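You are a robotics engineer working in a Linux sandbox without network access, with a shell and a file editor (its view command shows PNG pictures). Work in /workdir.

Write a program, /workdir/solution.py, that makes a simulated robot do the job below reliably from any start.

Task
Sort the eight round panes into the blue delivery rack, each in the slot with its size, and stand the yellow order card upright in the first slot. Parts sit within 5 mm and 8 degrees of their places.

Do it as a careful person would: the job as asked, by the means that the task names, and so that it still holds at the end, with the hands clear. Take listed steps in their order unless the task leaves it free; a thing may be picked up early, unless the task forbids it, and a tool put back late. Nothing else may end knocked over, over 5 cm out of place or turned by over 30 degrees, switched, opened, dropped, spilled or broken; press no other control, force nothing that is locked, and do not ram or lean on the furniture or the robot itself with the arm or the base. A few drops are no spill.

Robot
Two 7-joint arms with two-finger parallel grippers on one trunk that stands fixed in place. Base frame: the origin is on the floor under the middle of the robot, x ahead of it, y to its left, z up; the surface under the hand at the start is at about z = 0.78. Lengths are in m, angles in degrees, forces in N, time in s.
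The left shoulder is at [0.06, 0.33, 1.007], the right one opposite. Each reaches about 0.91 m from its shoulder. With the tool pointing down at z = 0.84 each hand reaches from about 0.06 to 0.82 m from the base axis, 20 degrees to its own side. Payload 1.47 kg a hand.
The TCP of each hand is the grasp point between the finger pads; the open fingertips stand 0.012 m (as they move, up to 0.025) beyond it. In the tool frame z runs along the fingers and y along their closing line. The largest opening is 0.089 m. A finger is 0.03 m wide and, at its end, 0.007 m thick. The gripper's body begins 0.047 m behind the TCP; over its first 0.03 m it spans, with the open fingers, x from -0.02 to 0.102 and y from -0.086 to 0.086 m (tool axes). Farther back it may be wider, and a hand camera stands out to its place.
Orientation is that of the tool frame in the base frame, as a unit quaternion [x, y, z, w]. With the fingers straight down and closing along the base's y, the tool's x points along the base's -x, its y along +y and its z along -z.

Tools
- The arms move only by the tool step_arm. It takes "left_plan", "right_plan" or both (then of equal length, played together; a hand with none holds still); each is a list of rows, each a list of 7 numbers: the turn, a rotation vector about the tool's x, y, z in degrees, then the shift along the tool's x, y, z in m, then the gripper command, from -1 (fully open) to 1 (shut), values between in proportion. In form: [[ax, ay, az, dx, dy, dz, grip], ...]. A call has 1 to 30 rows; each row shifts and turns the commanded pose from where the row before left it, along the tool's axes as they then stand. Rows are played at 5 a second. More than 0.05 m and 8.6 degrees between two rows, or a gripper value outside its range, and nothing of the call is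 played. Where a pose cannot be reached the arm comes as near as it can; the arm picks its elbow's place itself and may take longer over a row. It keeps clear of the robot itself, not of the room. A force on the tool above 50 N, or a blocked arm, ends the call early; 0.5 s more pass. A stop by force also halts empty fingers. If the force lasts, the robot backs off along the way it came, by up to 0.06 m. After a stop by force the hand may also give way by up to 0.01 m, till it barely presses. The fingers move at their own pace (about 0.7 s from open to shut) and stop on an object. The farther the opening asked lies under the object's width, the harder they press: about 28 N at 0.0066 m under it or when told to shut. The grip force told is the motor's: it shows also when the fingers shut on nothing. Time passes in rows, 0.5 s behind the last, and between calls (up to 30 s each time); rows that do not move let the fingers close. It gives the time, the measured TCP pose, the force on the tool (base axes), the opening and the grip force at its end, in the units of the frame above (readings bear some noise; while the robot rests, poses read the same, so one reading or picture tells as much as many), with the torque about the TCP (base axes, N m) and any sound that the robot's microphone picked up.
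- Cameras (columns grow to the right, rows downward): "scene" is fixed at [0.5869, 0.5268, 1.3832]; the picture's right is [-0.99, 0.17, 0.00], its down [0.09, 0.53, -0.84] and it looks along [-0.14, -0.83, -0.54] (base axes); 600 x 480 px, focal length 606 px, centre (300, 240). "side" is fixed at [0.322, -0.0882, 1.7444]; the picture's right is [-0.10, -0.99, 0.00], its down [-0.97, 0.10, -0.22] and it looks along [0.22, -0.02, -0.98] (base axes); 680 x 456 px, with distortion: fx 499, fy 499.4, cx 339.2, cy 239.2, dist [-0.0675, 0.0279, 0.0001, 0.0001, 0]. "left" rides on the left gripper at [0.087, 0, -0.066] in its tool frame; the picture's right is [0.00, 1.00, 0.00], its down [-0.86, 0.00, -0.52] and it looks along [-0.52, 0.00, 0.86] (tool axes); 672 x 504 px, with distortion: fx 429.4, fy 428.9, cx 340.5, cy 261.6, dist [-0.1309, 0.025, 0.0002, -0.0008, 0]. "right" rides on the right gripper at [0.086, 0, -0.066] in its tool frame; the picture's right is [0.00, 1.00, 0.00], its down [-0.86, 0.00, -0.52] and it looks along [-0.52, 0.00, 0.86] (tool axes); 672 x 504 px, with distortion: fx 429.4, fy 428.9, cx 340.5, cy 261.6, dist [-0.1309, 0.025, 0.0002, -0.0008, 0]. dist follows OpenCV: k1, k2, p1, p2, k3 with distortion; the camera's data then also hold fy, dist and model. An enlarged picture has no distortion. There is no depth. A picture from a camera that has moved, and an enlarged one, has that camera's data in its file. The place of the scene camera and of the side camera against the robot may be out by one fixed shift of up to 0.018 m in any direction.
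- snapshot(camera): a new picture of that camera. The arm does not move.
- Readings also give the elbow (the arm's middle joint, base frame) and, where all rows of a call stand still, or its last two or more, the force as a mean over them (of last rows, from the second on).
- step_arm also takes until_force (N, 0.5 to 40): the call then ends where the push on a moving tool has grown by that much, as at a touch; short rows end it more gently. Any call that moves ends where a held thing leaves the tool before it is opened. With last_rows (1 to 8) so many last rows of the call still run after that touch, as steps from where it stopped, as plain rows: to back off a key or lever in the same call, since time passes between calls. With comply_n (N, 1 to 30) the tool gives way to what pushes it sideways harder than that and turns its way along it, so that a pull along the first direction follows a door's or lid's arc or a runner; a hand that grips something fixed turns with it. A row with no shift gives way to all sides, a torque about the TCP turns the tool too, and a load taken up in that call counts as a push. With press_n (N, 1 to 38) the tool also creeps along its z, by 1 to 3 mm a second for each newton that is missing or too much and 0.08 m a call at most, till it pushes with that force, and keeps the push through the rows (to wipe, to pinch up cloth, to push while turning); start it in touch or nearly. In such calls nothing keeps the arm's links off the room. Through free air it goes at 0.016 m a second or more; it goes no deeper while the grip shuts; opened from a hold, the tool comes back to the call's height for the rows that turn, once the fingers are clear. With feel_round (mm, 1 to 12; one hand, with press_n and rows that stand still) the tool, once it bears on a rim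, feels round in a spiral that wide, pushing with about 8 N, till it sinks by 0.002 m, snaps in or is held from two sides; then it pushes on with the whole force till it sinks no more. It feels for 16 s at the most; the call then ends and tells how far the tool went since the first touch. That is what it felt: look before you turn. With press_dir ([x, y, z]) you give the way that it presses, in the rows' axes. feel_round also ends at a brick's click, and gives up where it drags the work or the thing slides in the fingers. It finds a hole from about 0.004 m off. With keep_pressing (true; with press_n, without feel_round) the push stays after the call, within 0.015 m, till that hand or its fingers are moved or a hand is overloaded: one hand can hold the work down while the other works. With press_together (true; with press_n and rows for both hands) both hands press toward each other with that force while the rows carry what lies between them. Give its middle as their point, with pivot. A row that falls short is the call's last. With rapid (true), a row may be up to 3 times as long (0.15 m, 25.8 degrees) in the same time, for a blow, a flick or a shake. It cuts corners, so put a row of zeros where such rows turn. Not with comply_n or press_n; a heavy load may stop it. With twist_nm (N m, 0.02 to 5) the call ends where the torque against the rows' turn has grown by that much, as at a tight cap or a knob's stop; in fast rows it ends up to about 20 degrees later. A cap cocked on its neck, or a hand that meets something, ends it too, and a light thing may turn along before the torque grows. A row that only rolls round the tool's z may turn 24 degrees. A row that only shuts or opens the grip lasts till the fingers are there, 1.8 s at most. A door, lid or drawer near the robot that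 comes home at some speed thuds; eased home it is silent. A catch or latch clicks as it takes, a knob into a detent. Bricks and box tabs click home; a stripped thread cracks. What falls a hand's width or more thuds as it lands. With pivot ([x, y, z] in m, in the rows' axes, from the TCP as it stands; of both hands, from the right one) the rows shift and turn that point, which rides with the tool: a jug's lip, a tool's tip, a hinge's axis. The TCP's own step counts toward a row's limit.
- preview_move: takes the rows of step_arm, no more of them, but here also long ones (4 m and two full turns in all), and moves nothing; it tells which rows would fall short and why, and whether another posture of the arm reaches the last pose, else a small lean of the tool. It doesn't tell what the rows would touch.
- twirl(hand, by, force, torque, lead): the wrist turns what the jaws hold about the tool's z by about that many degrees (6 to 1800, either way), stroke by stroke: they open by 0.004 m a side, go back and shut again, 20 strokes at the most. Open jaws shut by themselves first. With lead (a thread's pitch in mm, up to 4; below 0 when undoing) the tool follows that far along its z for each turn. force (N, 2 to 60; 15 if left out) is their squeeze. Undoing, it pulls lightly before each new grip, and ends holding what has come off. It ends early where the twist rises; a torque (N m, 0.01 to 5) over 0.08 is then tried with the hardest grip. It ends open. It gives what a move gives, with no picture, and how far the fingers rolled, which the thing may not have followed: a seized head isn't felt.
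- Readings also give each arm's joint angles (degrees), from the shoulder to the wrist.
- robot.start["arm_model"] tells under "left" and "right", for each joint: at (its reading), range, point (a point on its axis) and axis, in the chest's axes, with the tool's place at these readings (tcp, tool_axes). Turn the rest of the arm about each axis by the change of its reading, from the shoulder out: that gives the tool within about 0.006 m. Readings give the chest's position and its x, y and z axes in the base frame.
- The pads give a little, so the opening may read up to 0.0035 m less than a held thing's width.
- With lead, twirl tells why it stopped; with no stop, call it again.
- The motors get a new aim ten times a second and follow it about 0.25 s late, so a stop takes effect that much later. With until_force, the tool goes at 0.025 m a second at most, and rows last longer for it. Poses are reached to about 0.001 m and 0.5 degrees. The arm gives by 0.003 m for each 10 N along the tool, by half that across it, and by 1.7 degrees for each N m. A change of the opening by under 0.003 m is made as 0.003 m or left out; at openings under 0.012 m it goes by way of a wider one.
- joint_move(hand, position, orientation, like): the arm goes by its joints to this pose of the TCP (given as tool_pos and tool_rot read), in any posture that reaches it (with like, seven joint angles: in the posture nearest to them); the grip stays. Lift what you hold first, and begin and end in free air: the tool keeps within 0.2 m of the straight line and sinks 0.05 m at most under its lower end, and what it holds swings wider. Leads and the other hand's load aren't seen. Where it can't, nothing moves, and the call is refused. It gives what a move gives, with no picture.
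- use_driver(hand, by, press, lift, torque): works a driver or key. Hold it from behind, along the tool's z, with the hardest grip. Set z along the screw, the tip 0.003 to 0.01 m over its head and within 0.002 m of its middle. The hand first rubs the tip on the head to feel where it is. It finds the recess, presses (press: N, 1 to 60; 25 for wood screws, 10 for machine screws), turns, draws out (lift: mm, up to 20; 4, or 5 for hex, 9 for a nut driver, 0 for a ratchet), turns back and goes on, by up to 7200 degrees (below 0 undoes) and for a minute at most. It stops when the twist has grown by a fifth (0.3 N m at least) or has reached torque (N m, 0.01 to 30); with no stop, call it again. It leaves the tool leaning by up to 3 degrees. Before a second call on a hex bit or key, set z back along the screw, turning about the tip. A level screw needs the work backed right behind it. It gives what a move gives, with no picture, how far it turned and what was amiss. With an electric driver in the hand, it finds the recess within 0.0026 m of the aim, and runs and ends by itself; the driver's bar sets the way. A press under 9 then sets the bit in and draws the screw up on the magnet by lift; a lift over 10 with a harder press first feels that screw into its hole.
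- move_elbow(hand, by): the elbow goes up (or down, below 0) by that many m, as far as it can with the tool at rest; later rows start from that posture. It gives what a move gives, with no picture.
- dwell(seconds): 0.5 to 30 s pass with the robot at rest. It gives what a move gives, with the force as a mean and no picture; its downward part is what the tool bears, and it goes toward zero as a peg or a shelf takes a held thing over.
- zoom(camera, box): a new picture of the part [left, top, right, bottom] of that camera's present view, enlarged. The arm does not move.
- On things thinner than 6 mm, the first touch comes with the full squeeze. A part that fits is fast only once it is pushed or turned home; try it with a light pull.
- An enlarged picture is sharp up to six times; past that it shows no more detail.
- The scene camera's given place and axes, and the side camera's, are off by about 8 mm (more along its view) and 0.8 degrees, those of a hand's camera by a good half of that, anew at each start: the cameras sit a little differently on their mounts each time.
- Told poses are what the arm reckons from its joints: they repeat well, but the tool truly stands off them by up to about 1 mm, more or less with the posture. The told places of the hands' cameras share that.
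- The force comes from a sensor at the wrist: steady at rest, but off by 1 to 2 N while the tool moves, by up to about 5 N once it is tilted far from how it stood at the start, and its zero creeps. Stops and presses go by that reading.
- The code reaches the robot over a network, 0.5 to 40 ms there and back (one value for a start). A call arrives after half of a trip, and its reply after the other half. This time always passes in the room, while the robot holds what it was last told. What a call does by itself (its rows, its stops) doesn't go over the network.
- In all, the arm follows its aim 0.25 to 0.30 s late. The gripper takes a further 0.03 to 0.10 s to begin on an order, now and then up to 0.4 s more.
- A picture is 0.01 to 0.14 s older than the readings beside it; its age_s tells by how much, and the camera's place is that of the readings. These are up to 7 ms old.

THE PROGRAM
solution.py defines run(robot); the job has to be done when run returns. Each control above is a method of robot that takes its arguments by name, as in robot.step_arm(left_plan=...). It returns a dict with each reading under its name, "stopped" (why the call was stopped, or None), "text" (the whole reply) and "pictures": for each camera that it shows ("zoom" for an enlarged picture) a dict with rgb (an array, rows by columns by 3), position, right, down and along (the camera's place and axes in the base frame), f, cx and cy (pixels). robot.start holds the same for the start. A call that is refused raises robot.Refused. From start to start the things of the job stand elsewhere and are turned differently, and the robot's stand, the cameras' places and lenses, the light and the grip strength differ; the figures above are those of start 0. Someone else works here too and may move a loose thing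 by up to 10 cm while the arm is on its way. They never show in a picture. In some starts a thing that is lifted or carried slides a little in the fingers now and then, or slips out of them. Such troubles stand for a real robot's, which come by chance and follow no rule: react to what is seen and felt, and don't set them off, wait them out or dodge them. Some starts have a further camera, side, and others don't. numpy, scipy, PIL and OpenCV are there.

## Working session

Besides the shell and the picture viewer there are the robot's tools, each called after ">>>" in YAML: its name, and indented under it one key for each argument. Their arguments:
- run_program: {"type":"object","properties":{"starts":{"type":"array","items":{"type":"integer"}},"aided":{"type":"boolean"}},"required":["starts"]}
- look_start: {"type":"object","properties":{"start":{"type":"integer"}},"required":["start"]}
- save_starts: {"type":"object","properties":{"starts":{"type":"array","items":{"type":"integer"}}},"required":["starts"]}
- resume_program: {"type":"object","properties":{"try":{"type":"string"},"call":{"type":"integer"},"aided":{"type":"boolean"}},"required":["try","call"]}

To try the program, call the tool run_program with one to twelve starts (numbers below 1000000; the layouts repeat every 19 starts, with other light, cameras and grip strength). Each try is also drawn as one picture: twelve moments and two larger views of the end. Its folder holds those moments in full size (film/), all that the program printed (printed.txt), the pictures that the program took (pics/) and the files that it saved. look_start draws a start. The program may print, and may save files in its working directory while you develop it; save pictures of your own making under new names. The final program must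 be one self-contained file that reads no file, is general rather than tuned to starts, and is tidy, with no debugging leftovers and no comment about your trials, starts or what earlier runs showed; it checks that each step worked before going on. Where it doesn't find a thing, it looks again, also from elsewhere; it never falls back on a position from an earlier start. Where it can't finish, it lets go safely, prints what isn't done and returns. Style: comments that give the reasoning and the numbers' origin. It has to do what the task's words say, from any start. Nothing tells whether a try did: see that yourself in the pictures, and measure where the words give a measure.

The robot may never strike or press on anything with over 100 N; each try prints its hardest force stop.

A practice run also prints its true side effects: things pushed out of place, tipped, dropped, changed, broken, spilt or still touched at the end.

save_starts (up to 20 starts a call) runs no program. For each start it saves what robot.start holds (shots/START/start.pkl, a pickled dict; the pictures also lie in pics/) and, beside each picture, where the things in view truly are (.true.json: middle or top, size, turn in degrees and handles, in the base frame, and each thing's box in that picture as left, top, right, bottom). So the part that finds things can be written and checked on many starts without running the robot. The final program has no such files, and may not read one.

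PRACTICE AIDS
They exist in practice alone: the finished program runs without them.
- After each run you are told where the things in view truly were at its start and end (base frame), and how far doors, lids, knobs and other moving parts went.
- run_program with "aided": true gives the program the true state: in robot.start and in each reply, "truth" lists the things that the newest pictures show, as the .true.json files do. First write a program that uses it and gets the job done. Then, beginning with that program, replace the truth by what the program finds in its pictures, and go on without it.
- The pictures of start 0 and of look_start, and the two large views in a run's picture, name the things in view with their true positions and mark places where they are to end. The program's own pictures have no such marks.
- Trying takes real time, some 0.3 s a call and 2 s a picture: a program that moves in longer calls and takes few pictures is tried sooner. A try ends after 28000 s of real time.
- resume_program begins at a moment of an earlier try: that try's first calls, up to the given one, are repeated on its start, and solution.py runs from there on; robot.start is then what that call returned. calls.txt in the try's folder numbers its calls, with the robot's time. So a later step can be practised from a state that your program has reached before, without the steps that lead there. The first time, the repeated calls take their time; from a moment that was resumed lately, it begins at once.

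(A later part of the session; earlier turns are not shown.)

View /workdir/v/all_side.png

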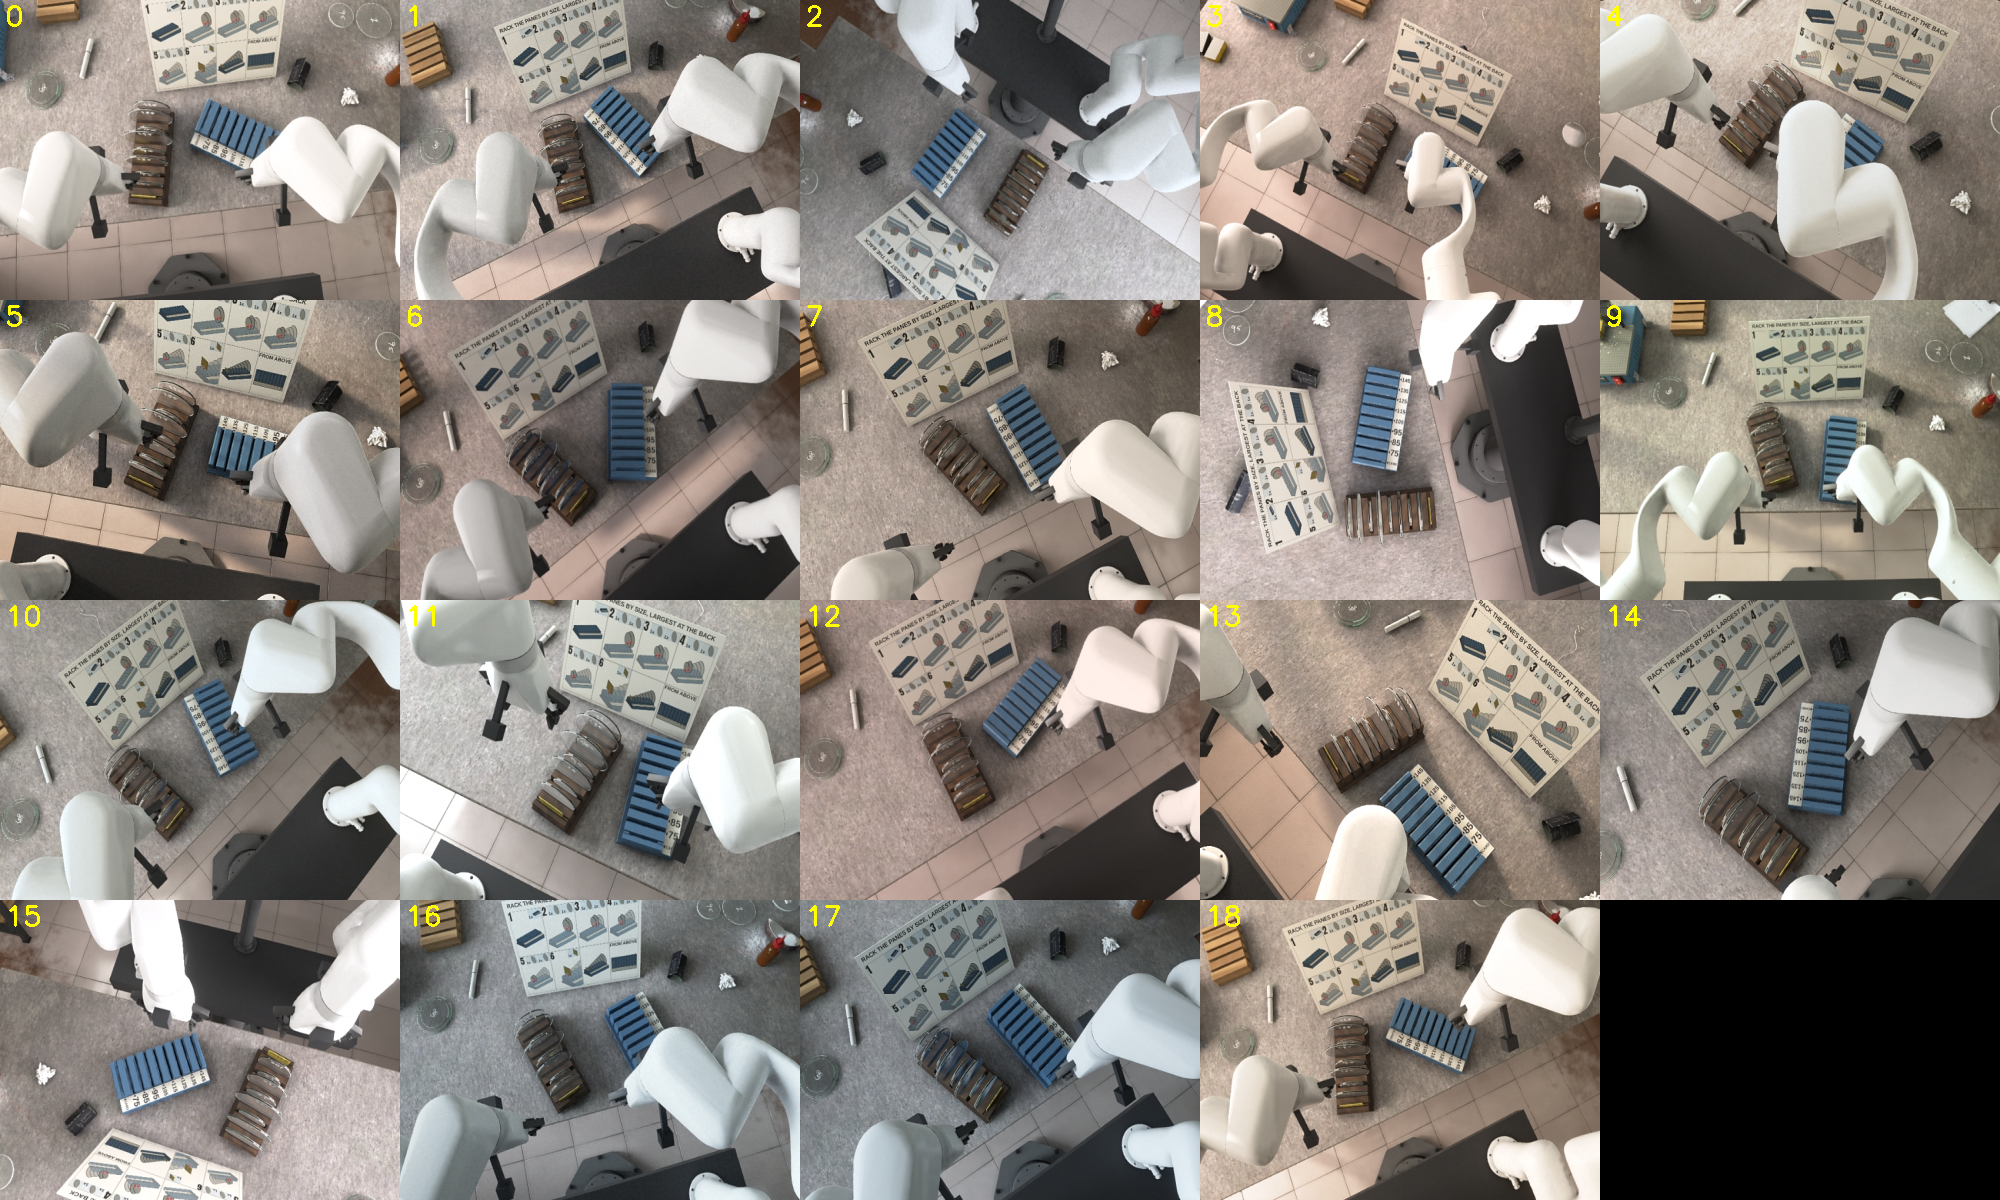

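View /workdir/v/all_scene.png

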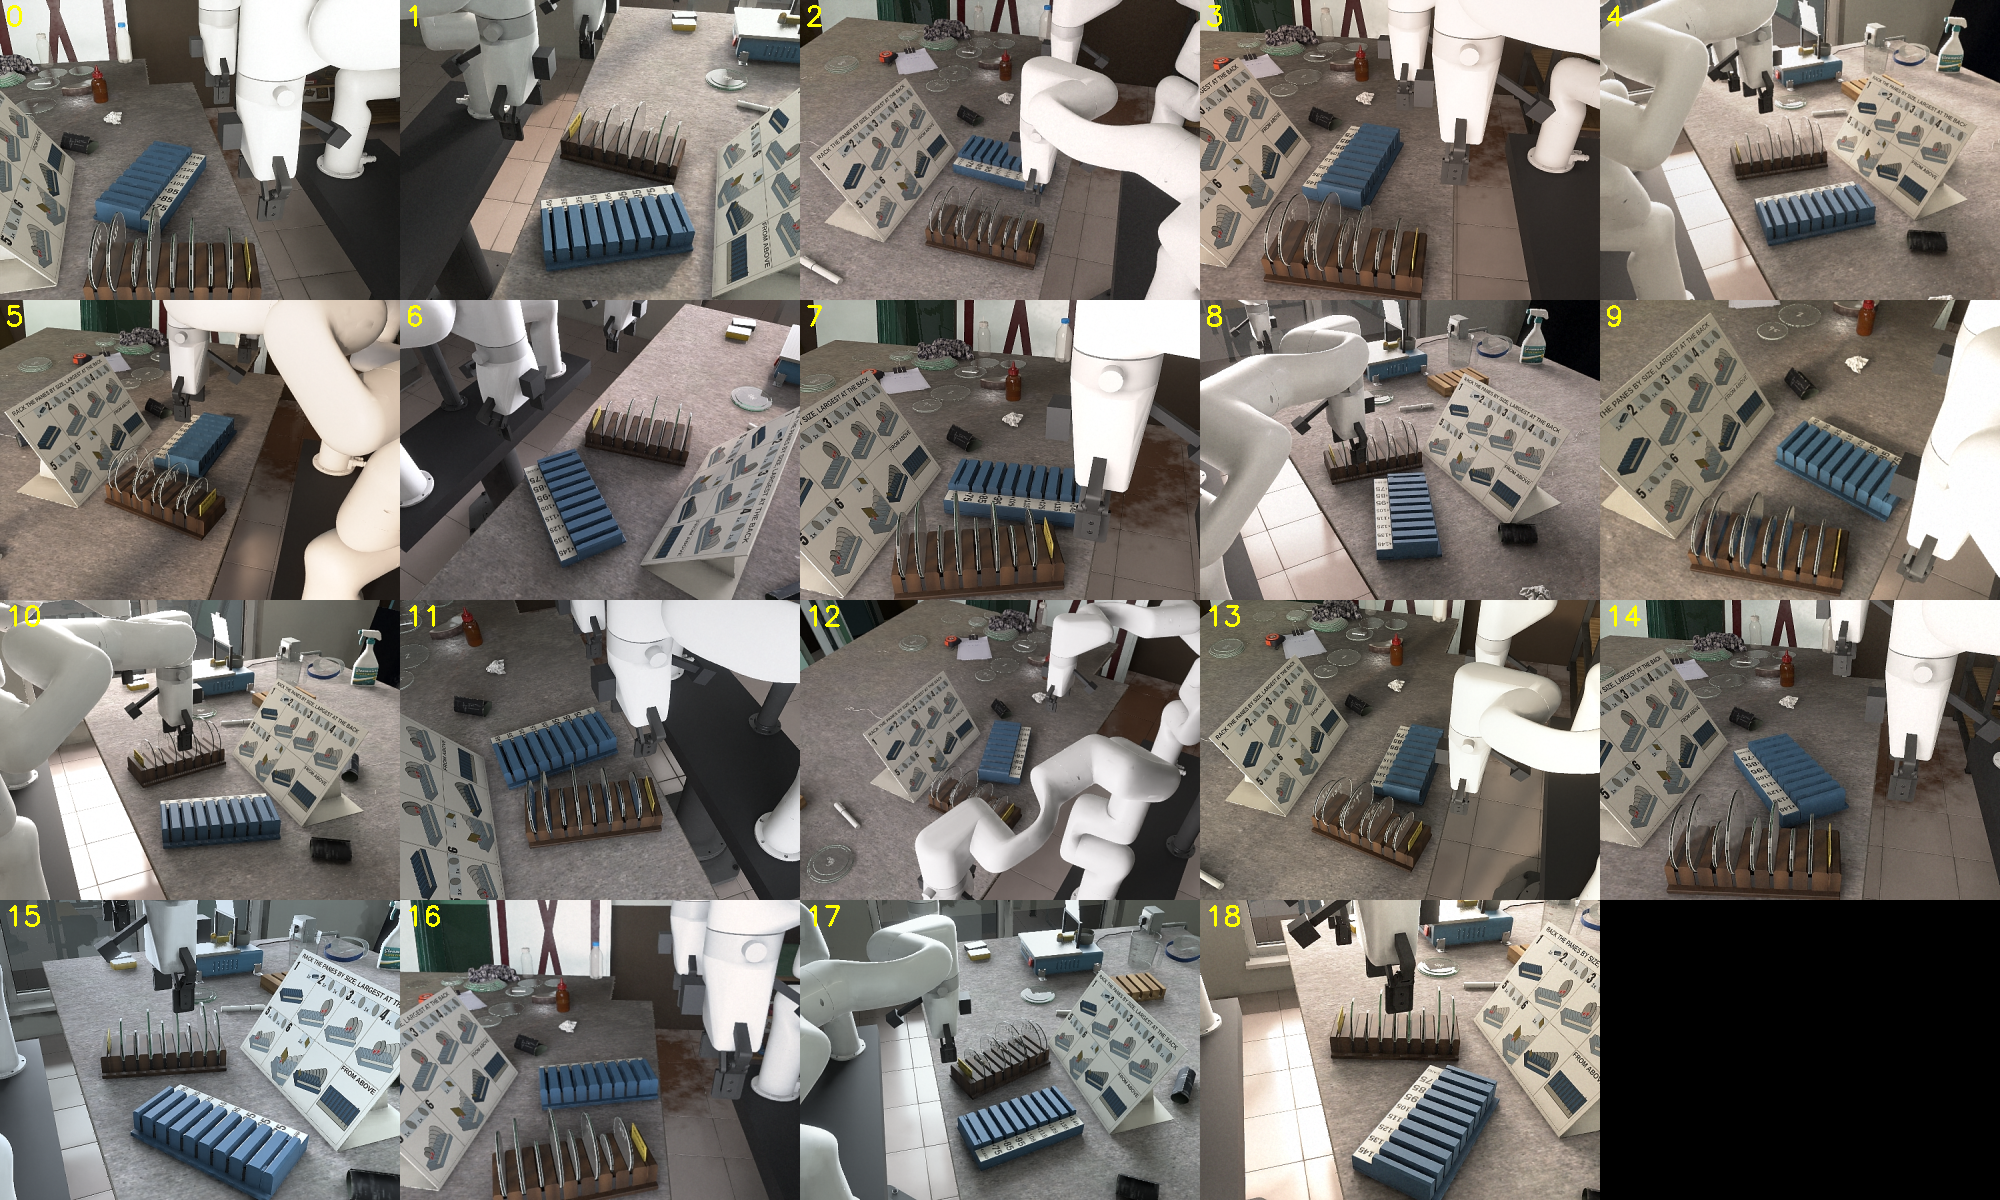

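View /workdir/v/all_right.png

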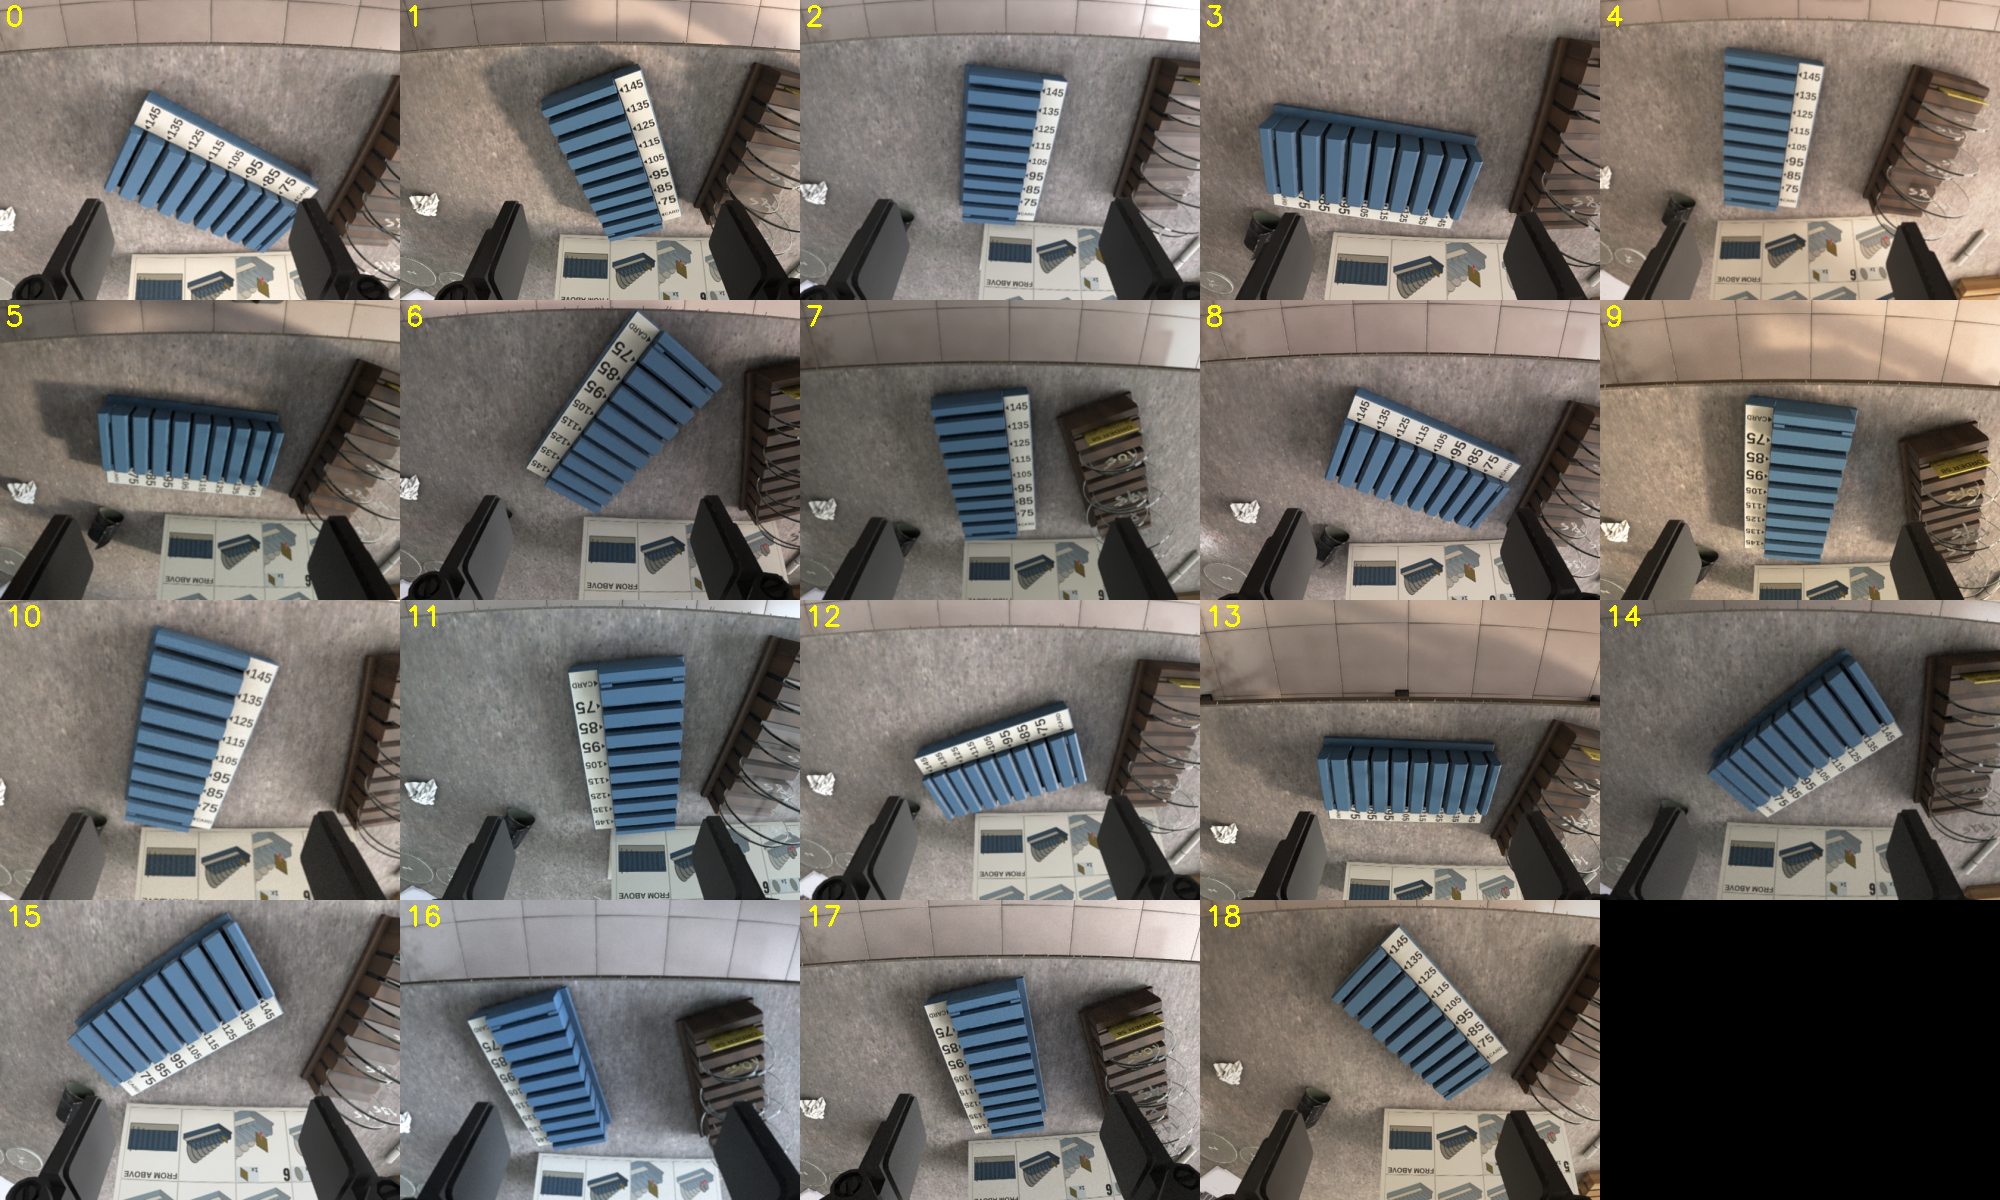

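View /workdir/v/all_left.png

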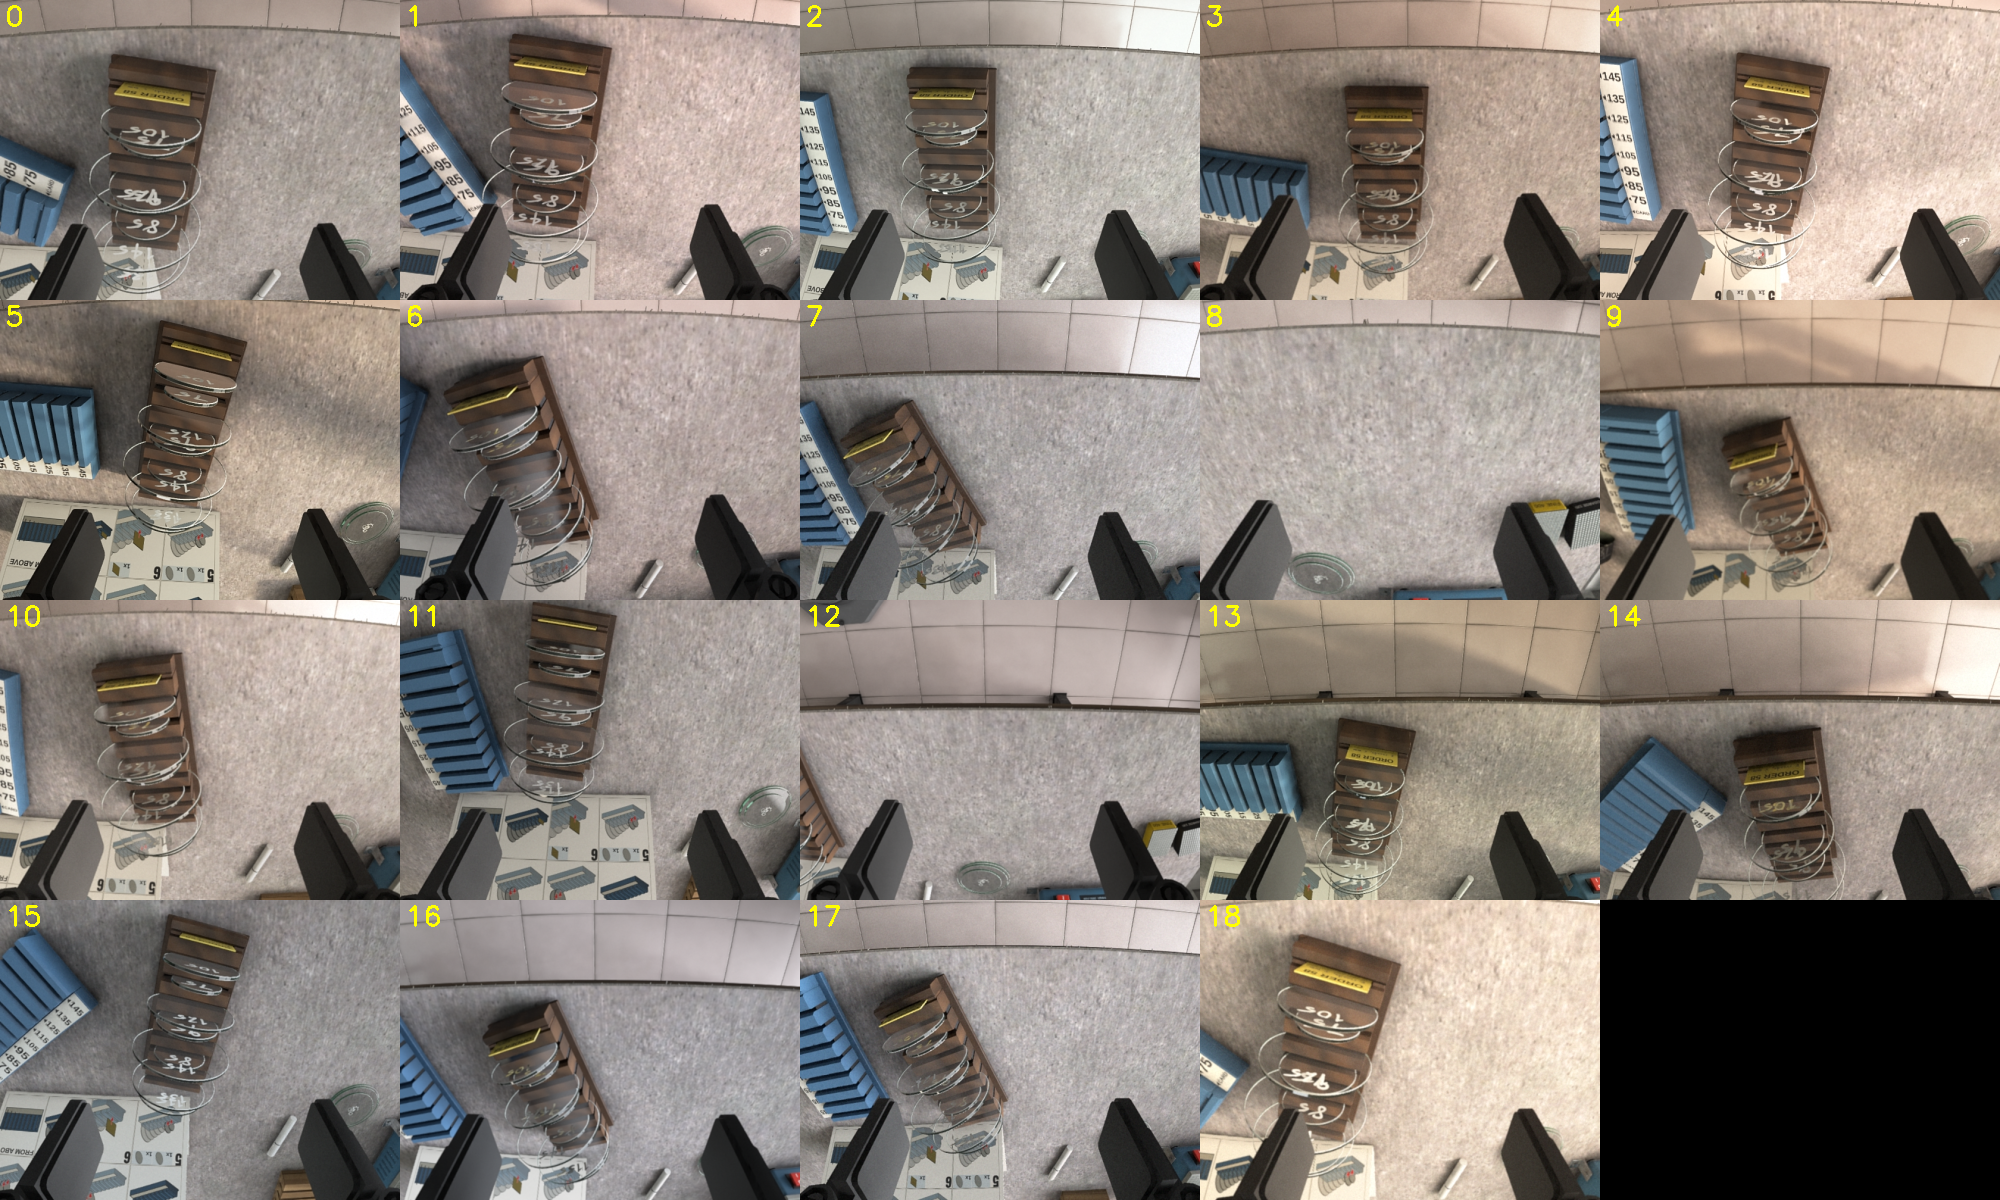

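```bash
cd /workdir; mkdir -p dev; cat > dev/base.py <<'E'
import numpy as np, cv2, pickle, time
from scipy.spatial.transform import Rotation as Rot
def pose_of(r,h): return np.array(r[h+'_tool_pos'],float), Rot.from_quat(r[h+'_tool_rot']).as_matrix()
def down(yaw_x, tilt_y=0., tilt_x=0.):
    "tool pointing down, its x along azimuth yaw_x; then turned about own y and x"
    a=np.radians(yaw_x); x=np.array([np.cos(a),np.sin(a),0]); z=np.array([0,0,-1.])
    return np.column_stack([x,np.cross(z,x),z])@Rot.from_euler('y',tilt_y,degrees=True).as_matrix()@Rot.from_euler('x',tilt_x,degrees=True).as_matrix()
def rows(p0,R0,p1,R1,grip,step=0.04,turn=8.):
    rv=Rot.from_matrix(R0.T@R1).as_rotvec()
    n=max(1,int(np.ceil(max(np.linalg.norm(p1-p0)/step,np.degrees(np.linalg.norm(rv))/turn))))
    out=[];R=R0
    for i in range(n):
        out.append([*np.degrees(rv/n),*(R.T@(p1-p0)/n),grip]); R=R@Rot.from_rotvec(rv/n).as_matrix()
    return [[float(v) for v in r] for r in out]
class Bot:
    def __init__(s,robot):
        s.r=robot; s.last=robot.start; s.grip={'left':-1,'right':-1}; s.log=[]
    def call(s,name,**k):
        r=getattr(s.r,name)(**k)
        if 'left_tool_pos' in r or 'right_tool_pos' in r: s.last={**s.last,**r}
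        return r
    def go(s,h,p,R,grip=None,**k):
        if grip is not None: s.grip[h]=grip
        rs=rows(*pose_of(s.last,h),np.array(p,float),R,s.grip[h],k.pop('step',0.04))
        for i in range(0,len(rs),30):
            r=s.call('step_arm',**{h+'_plan':rs[i:i+30]},**k)
        q,Q=pose_of(s.last,h)
        print('go',h,np.round(p,4),'err',np.round((q-p)*1000,1),np.round(np.degrees(Rot.from_matrix(R.T@Q).as_rotvec()),2),r['stopped'],list(r.get('pictures',{})),'t',r['t'])
        return r
    def keep(s,tag,r):
        s.log.append((tag,{k:v for k,v in {**s.last,**r}.items() if k!='arm_model'}))
    def save(s,n='log.pkl'): pickle.dump(s.log,open(n,'wb'))
E
cat > dev/e1.py <<'E'
def run(robot):
    b=Bot(robot)
    r=robot.zoom(camera='side',box=[230,0,500,150]); print(r['text']); print({k:v for k,v in r['pictures']['zoom'].items() if k!='rgb'},r['pictures']['zoom']['rgb'].shape, list(r)); b.keep('leaf',r)
    r=b.go('left',[0.35,0.4,1.15],down(180)); print(r['text']); print(list(r))
    r=b.go('right',[0.45,-0.1,1.15],down(180,-15)); 
    r=robot.snapshot(camera='right'); print(r['text']); b.keep('leaf2',r)
    r=robot.zoom(camera='right',box=[100,150,600,504]); b.keep('leaf3',r);print({k:v for k,v in r['pictures']['zoom'].items() if k!='rgb'},r['pictures']['zoom']['rgb'].shape)
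    r=b.go('right',[0.56,-0.24,1.0],down(150)); 
    b.keep('rack',robot.snapshot(camera='right'))
    b.keep('rackz',robot.zoom(camera='right',box=[340,60,672,309]))
    r=b.go('right',[0.56,-0.24,1.0],down(150),grip=1); 
    r=b.go('right',[0.56,-0.24,1.0],down(150),grip=1); print(r['text'])
    b.keep('rack',robot.snapshot(camera='right'))
    b.keep('sc',robot.snapshot(camera='scene'))
    print(robot.preview_move(right_plan=[[0,0,0,0.,0.7,0,1]]))
    r=robot.dwell(seconds=1); print(r['text'])
    b.save()
E
cat dev/base.py dev/e1.py > solution.py
```

```text
(no output)
```

>>> run_program:
  starts: [0]

```text
start 0: the program ran to its end; ended at 11 s after 14 calls; force stops 0; side effects: none; picture: runs/002_start0/film.png
truly, at the start (base frame, m): delivery rack middle [0.576, -0.243, 0.809], turned 150.0 degrees; round pane middle [0.47, 0.064, 0.854], turned -100.0 degrees; round pane middle [0.5, 0.059, 0.837], turned -100.0 degrees; round pane middle [0.531, 0.053, 0.866], turned -100.0 degrees; round pane middle [0.561, 0.048, 0.849], turned -100.0 degrees; round pane middle [0.592, 0.043, 0.878], turned -100.0 degrees; round pane middle [0.622, 0.038, 0.843], turned -100.0 degrees; round pane middle [0.653, 0.033, 0.872], turned -100.0 degrees; round pane middle [0.684, 0.027, 0.86], turned -100.0 degrees; order card middle [0.439, 0.069, 0.842], turned -100.0 degrees; pane stand middle [0.561, 0.048, 0.809], turned -100.0 degrees
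truly, at the end (base frame, m): delivery rack middle [0.576, -0.243, 0.809], turned 150.0 degrees; round pane middle [0.47, 0.064, 0.854], turned -100.0 degrees; round pane middle [0.5, 0.059, 0.837], turned -100.0 degrees; round pane middle [0.531, 0.053, 0.866], turned -100.0 degrees; round pane middle [0.561, 0.048, 0.849], turned -100.0 degrees; round pane middle [0.592, 0.043, 0.878], turned -100.0 degrees; round pane middle [0.622, 0.038, 0.843], turned -100.0 degrees; round pane middle [0.653, 0.033, 0.872], turned -100.0 degrees; round pane middle [0.684, 0.027, 0.86], turned -100.0 degrees; order card middle [0.439, 0.069, 0.842], turned -100.0 degrees; leaflet middle [0.867, -0.191, 0.913], turned -89.0 degrees; pane stand middle [0.561, 0.048, 0.809], turned -100.0 degrees; curled sandpaper middle [0.771, -0.482, 0.801], its own corners [[0.808, -0.507, 0.83], [0.733, -0.46, 0.83], [0.742, -0.444, 0.81], [0.817, -0.49, 0.809]], 36% lying open
.01 -0.29  0.11] None [] t 4.1
taken
{'position': array([ 0.349 , -0.0998,  1.1923]), 'right': array([1.2e-03, 1.0e+00, 8.0e-04]), 'down': array([ 0.6889, -0.0014,  0.7249]), 'along': array([ 7.249e-01, -3.000e-04, -6.889e-01]), 'f': 526.3, 'cx': 321.1, 'cy': 161.7, 'age_s': 0.101} (506, 672, 3)
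go right [ 0.56 -0.24  1.  ] err [-0.2  1.2 -0.5] [ 0.39  0.13 -0.34] None [] t 6.7
go right [ 0.56 -0.24  1.  ] err [ 0.2 -0.6  0.5] [-0.06 -0.22  0.13] None [] t 8.8
go right [ 0.56 -0.24  1.  ] err [ 0.7  0.6 -0.4] [0.09 0.33 0.13] None [] t 9.5
t: 9.5
left_tool_pos: [0.3498, 0.3999, 1.1498]
left_tool_rot: [0.001, 1.0, 0.0, -0.001]
left_ft_force: [0.3, 0.2, 0.3]
left_ft_torque: [-0.02, 0.05, 0.0]
left_finger_gap: 0.0888
left_grasp_force: 0.1
left_joint angles: [40.2, -41.2, -31.0, 114.6, -20.3, 101.6, -168.5]
left_elbow: [-0.044, 0.4531, 1.2572]
right_tool_pos: [0.5607, -0.2394, 0.9996]
right_tool_rot: [0.26, 0.966, 0.0, -0.003]
right_ft_force: [0.3, 0.2, 0.0]
right_ft_torque: [-0.03, 0.04, 0.01]
right_finger_gap: 0.0
right_grasp_force: 22.9
right_joint angles: [121.6, -25.2, -99.0, 102.5, -25.6, 75.1, -121.0]
right_elbow: [0.1729, -0.4149, 1.269]
right joints allow a turn about the tool's z of: [310.0, -70.0]
chest position: [0.0, -0.0, 1.0071]
chest axes: [[1.0, 0.0, 0.0], [0.0, 1.0, 0.0], [0.0, 0.0, 1.0]]
{'stopped': None, 'text': 'right hand would fall short: row 1 (row 1: joint 1 at its end (1 is at the shoulder); short by 0.498 m and 0.0 degrees; no clear posture reaches the last pose from here)', 'right hand would fall short': 'row 1 (row 1: joint 1 at its end (1 is at the shoulder); short by 0.498 m and 0.0 degrees; no clear posture reaches the last pose from here)', 'pictures': {}}
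t: 11.1
left_tool_pos: [0.3498, 0.3999, 1.1498]
left_tool_rot: [0.001, 1.0, 0.0, -0.001]
left_ft_force: [0.0, 0.0, 0.1]
left_mean force: [0.15, 0.12, 0.06]
left_ft_torque: [0.01, 0.01, 0.0]
left_finger_gap: 0.0888
left_grasp_force: 0.1
left_joint angles: [40.2, -41.2, -31.0, 114.6, -20.3, 101.6, -168.5]
left_elbow: [-0.044, 0.4531, 1.2572]
right_tool_pos: [0.5606, -0.2393, 0.9995]
right_tool_rot: [0.26, 0.966, 0.0, -0.003]
right_ft_force: [0.2, 0.2, 0.2]
right_mean force: [0.27, 0.26, 0.09]
right_ft_torque: [-0.03, 0.03, 0.0]
right_finger_gap: 0.0
right_grasp_force: 22.3
right_joint angles: [121.6, -25.2, -99.0, 102.5, -25.6, 75.1, -121.0]
right_elbow: [0.1729, -0.4149, 1.269]
chest position: [0.0, -0.0, 1.0071]
chest axes: [[1.0, 0.0, 0.0], [0.0, 1.0, 0.0], [0.0, 0.0, 1.0]]
```

```bash
cd /workdir; ls -R runs/002_start0; head -50 runs/002_start0/printed.txt; cat runs/002_start0/calls.txt
```

```text
runs/002_start0:
calls.txt
film
film.png
log.pkl
pics
printed.txt
solution.py

runs/002_start0/film:
00_0s.png
01_0s.png
02_7s.png
03_7s.png
04_7s.png
05_7s.png
06_10s.png
07_10s.png
08_10s.png
09_10s.png
10_11s.png
11_11s.png

runs/002_start0/pics:
000_left.json
000_left.png
000_right.json
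000_right.png
000_scene.json
000_scene.png
000_side.json
000_side.png
001_zoom.json
001_zoom.png
004_right.json
004_right.png
005_zoom.json
005_zoom.png
008_right.json
008_right.png
009_zoom.json
009_zoom.png
012_right.json
012_right.png
013_scene.json
013_scene.png
2.47 times; it has an f, cx and cy of its own
{'position': array([ 0.322 , -0.0882,  1.7444]), 'right': array([-0.1021, -0.9948,  0.    ]), 'down': array([-0.9703,  0.0995, -0.2204]), 'along': array([ 0.2192, -0.0225, -0.9754]), 'f': 1233.1, 'cx': 274.5, 'cy': 616.3, 'age_s': 0.124} (455, 680, 3) ['stopped', 'text', '2.47 times; it has an f, cx and cy of its own', 'pictures']
go left [0.35 0.4  1.15] err [-0.7 -0.1  0.3] [ 0.23 -0.    0.11] None [] t 2.2
t: 2.2
left_tool_pos: [0.3493, 0.3999, 1.1503]
left_tool_rot: [0.001, 1.0, -0.002, 0.0]
left_ft_force: [0.3, -0.4, -0.1]
left_ft_torque: [0.04, 0.04, 0.01]
left_finger_gap: 0.0888
left_grasp_force: 0.1
left_joint angles: [40.2, -41.4, -31.1, 114.6, -20.2, 101.6, -168.5]
left_elbow: [-0.045, 0.4541, 1.256]
right_tool_pos: [0.4297, -0.2596, 1.0409]
right_tool_rot: [0.001, 1.0, 0.001, -0.001]
right_ft_force: [0.1, -0.1, -0.2]
right_ft_torque: [-0.01, 0.01, 0.0]
right_finger_gap: 0.0888
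right_grasp_force: 0.0
right_joint angles: [89.3, -46.7, -55.3, 121.9, -36.7, 89.3, -135.0]
right_elbow: [0.1011, -0.5229, 1.2299]
left joints allow a turn about the tool's z of: [70.0, -360.0]
chest position: [0.0, -0.0002, 1.0071]
chest axes: [[1.0, 0.0001, 0.0], [-0.0001, 1.0, 0.0002], [0.0, -0.0002, 1.0]]
['stopped', 'text', 't', 'left_tool_pos', 'left_tool_rot', 'left_ft_force', 'left_ft_torque', 'left_finger_gap', 'left_grasp_force', 'left_joint angles', 'left_elbow', 'right_tool_pos', 'right_tool_rot', 'right_ft_force', 'right_ft_torque', 'right_finger_gap', 'right_grasp_force', 'right_joint angles', 'right_elbow', "left joints allow a turn about the tool's z of", 'chest position', 'chest axes', 'pictures']
go right [ 0.45 -0.1   1.15] err [ 0.  -0.2  0.5] [ 0.01 -0.29  0.11] None [] t 4.1
taken
{'position': array([ 0.349 , -0.0998,  1.1923]), 'right': array([1.2e-03, 1.0e+00, 8.0e-04]), 'down': array([ 0.6889, -0.0014,  0.7249]), 'along': array([ 7.249e-01, -3.000e-04, -6.889e-01]), 'f': 526.3, 'cx': 321.1, 'cy': 161.7, 'age_s': 0.101} (506, 672, 3)
go right [ 0.56 -0.24  1.  ] err [-0.2  1.2 -0.5] [ 0.39  0.13 -0.34] None [] t 6.7
go right [ 0.56 -0.24  1.  ] err [ 0.2 -0.6  0.5] [-0.06 -0.22  0.13] None [] t 8.8
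go right [ 0.56 -0.24  1.  ] err [ 0.7  0.6 -0.4] [0.09 0.33 0.13] None [] t 9.5
t: 9.5
left_tool_pos: [0.3498, 0.3999, 1.1498]
left_tool_rot: [0.001, 1.0, 0.0, -0.001]
left_ft_force: [0.3, 0.2, 0.3]
left_ft_torque: [-0.02, 0.05, 0.0]
left_finger_gap: 0.0888
left_grasp_force: 0.1
left_joint angles: [40.2, -41.2, -31.0, 114.6, -20.3, 101.6, -168.5]
left_elbow: [-0.044, 0.4531, 1.2572]
right_tool_pos: [0.5607, -0.2394, 0.9996]
right_tool_rot: [0.26, 0.966, 0.0, -0.003]
right_ft_force: [0.3, 0.2, 0.0]
right_ft_torque: [-0.03, 0.04, 0.01]
right_finger_gap: 0.0
right_grasp_force: 22.9
right_joint angles: [121.6, -25.2, -99.0, 102.5, -25.6, 75.1, -121.0]
right_elbow: [0.1729, -0.4149, 1.269]
right joints allow a turn about the tool's z of: [310.0, -70.0]
chest position: [0.0, -0.0, 1.0071]
chest axes: [[1.0, 0.0, 0.0], [0.0, 1.0, 0.0], [0.0, 0.0, 1.0]]
1 0.1 s zoom
2 2.2 s step_arm
3 4.1 s step_arm
4 4.1 s snapshot
5 4.1 s zoom
6 6.7 s step_arm
7 6.7 s snapshot
8 6.7 s zoom
9 8.8 s step_arm
10 9.5 s step_arm
11 9.5 s snapshot
12 9.5 s snapshot
13 9.6 s preview_move
14 11.1 s dwell
```

View /workdir/runs/002_start0/film.png

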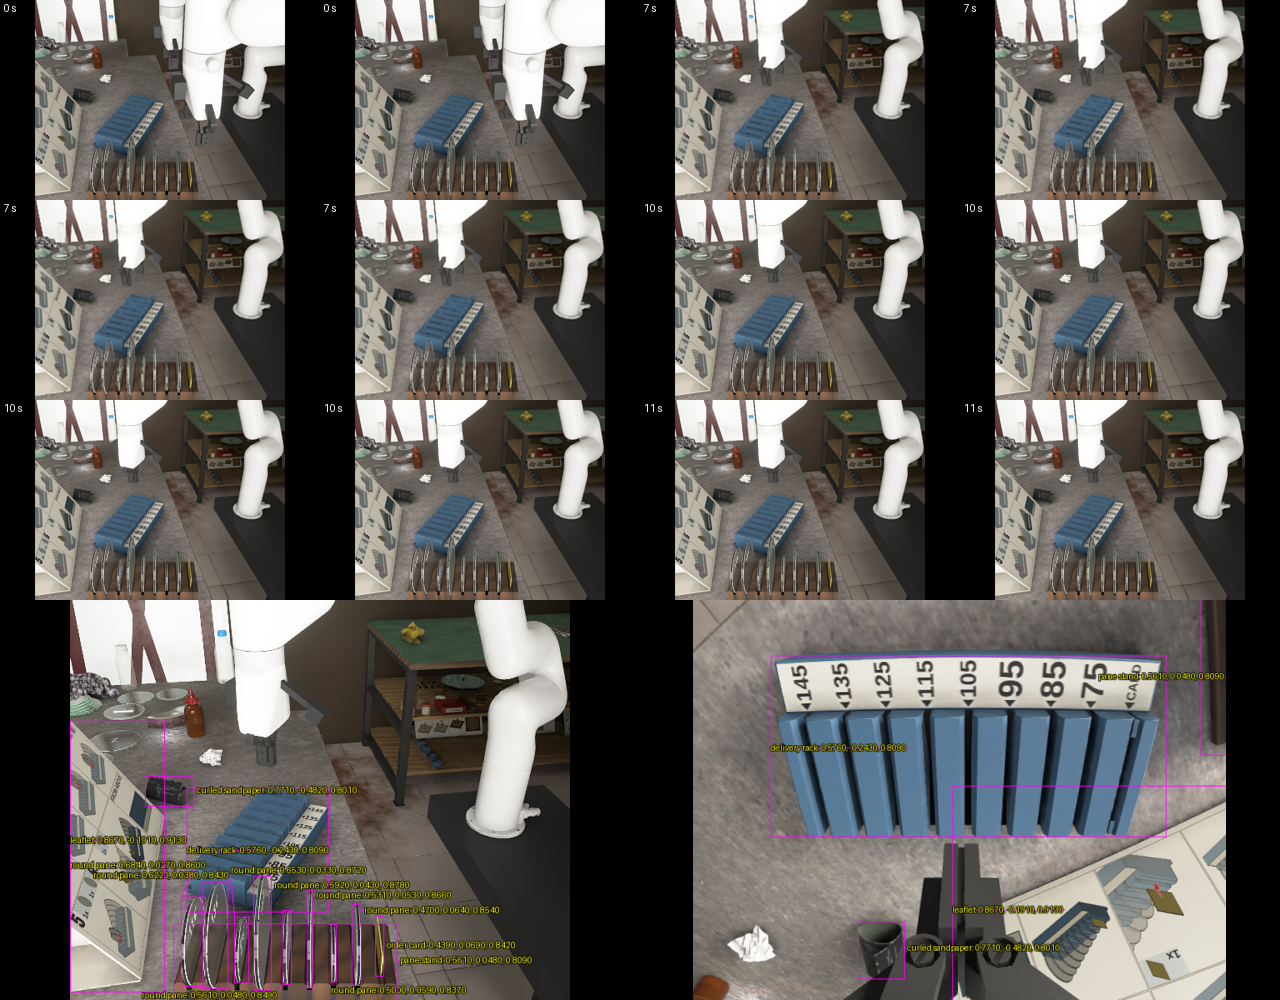

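View /workdir/runs/002_start0/pics/001_zoom.png

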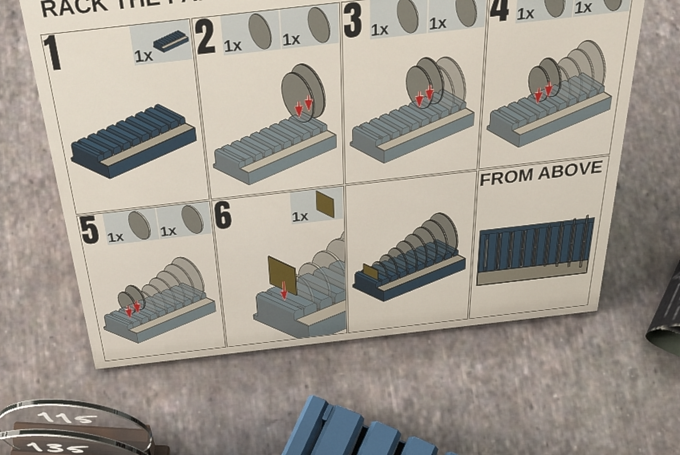

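View /workdir/runs/002_start0/pics/009_zoom.png

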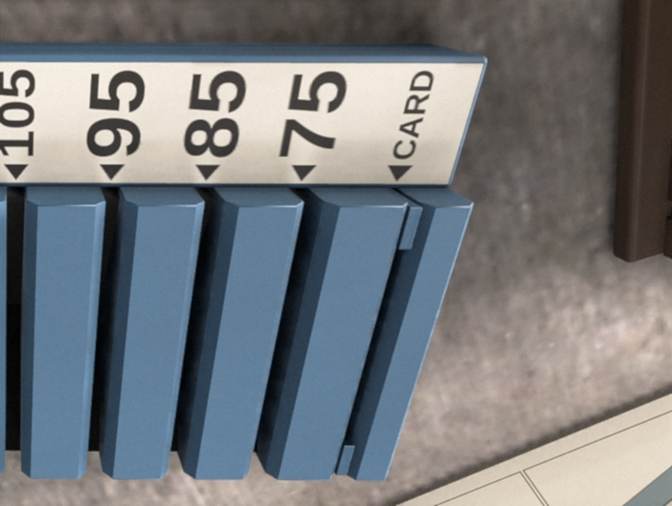

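View /workdir/runs/002_start0/pics/012_right.png

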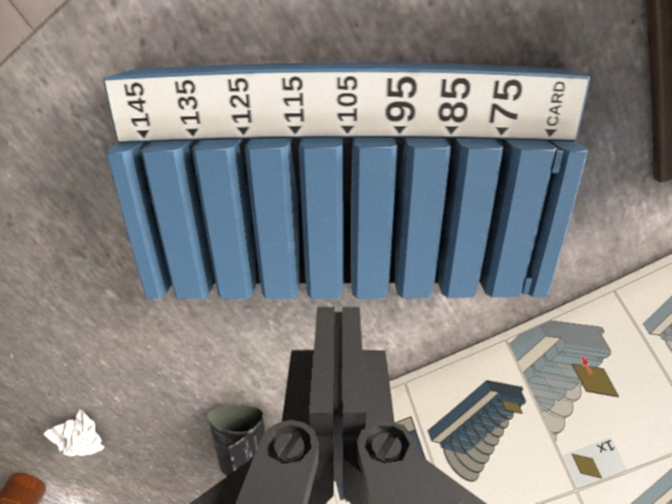

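View /workdir/runs/002_start0/pics/005_zoom.png

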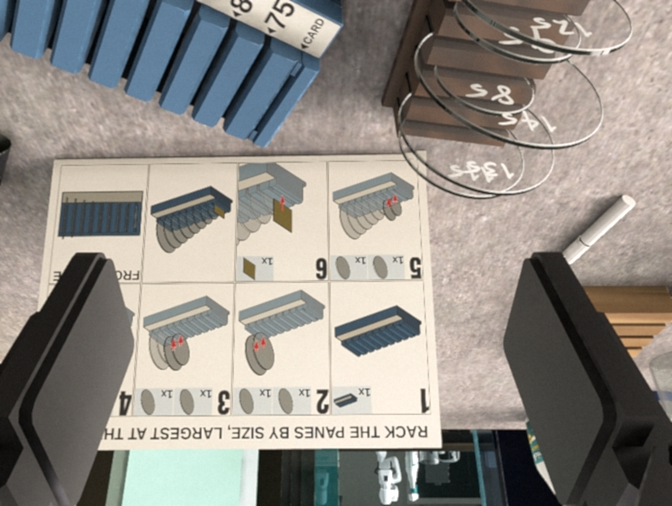

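```bash
cd /workdir; cat > dev/truth.py <<'E'
import json,glob,numpy as np
def things(s):
    th={}
    for f in glob.glob(f'/workdir/shots/{s}/pics/*.true.json'):
        for t in json.load(open(f))['things']: th[(t['name'],tuple(t['centre']))]=t
    return list(th.values())
def layout(s):
    th=things(s)
    rack=[t for t in th if t['name']=='delivery rack'][0]
    panes=[t for t in th if t['name']=='round pane']
    card=[t for t in th if t['name']=='order card'][0]
    return rack,panes,card
E
python3 - <<'E'
import sys; sys.path.insert(0,'dev')
from truth import *
SL=np.array([.06,.33]);SR=np.array([.06,-.33])
for s in range(19):
    rack,panes,card=layout(s)
    a=np.radians(rack['yaw']); ex=np.array([np.cos(a),np.sin(a)]); ey=np.array([-ex[1],ex[0]])
    out=[]
    for t in sorted(panes,key=lambda t:-t['size'][0])+[card]:
        k=round((t['size'][0]-0.065)/0.01) if t is not card else 0
        dst=np.array(rack['centre'][:2])-0.014*ex+ey*(k-4)*0.031
        src=np.array(t['centre'][:2])
        l=max(np.linalg.norm(src-SL),np.linalg.norm(dst-SL)); r=max(np.linalg.norm(src-SR),np.linalg.norm(dst-SR))
        out.append(f"{'L' if l<r else 'R'}{min(l,r)*1000:.0f}")
    print(s,int(rack['yaw']),int((rack['yaw']-card['yaw']+180)%360-180),*out)
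E
```

```text
0 150 -110 R650 R695 R607 R719 R569 R628 R672 R597 R619
1 110 -151 L599 L608 L618 L630 R595 R642 L673 R610 R635
2 83 174 L541 L564 L587 L611 L636 L661 L687 R660 R628
3 -10 81 L642 L656 R636 L688 R597 R658 R702 R616 R578
4 82 -178 R608 L636 R570 R671 R536 R588 R628 R553 R541
5 -7 97 R575 R612 R541 R633 R513 R557 R593 R527 R501
6 -126 -50 R672 R728 R618 L697 R565 L636 L606 L576 R540
7 96 164 R617 R679 R556 R710 R508 R586 R649 R601 R632
8 156 -105 R697 R742 R655 L744 R616 R676 L711 R634 R610
9 -97 -24 R737 L735 R681 L683 R626 L632 L607 L583 L560
10 74 157 L599 L623 R645 L674 R599 R669 R719 R622 R591
11 -84 16 R648 L636 L613 L590 L569 L548 L529 L510 L493
12 -160 -70 R746 L726 L700 L673 L648 L622 L597 L573 L549
13 -2 100 L585 L648 L585 L678 L618 L636 L655 L675 L696
14 39 120 L599 L658 L624 L688 L684 L714 L744 R731 R684
15 33 137 L504 L535 L566 L597 R572 R604 R632 R581 R565
16 -76 -5 R675 R735 R617 L750 R560 R646 R705 R589 R532
17 -78 -10 R638 R697 R579 L696 R521 R608 L652 R550 R491
18 134 -118 R620 R657 R586 R678 R558 R602 R638 R571 R575
```

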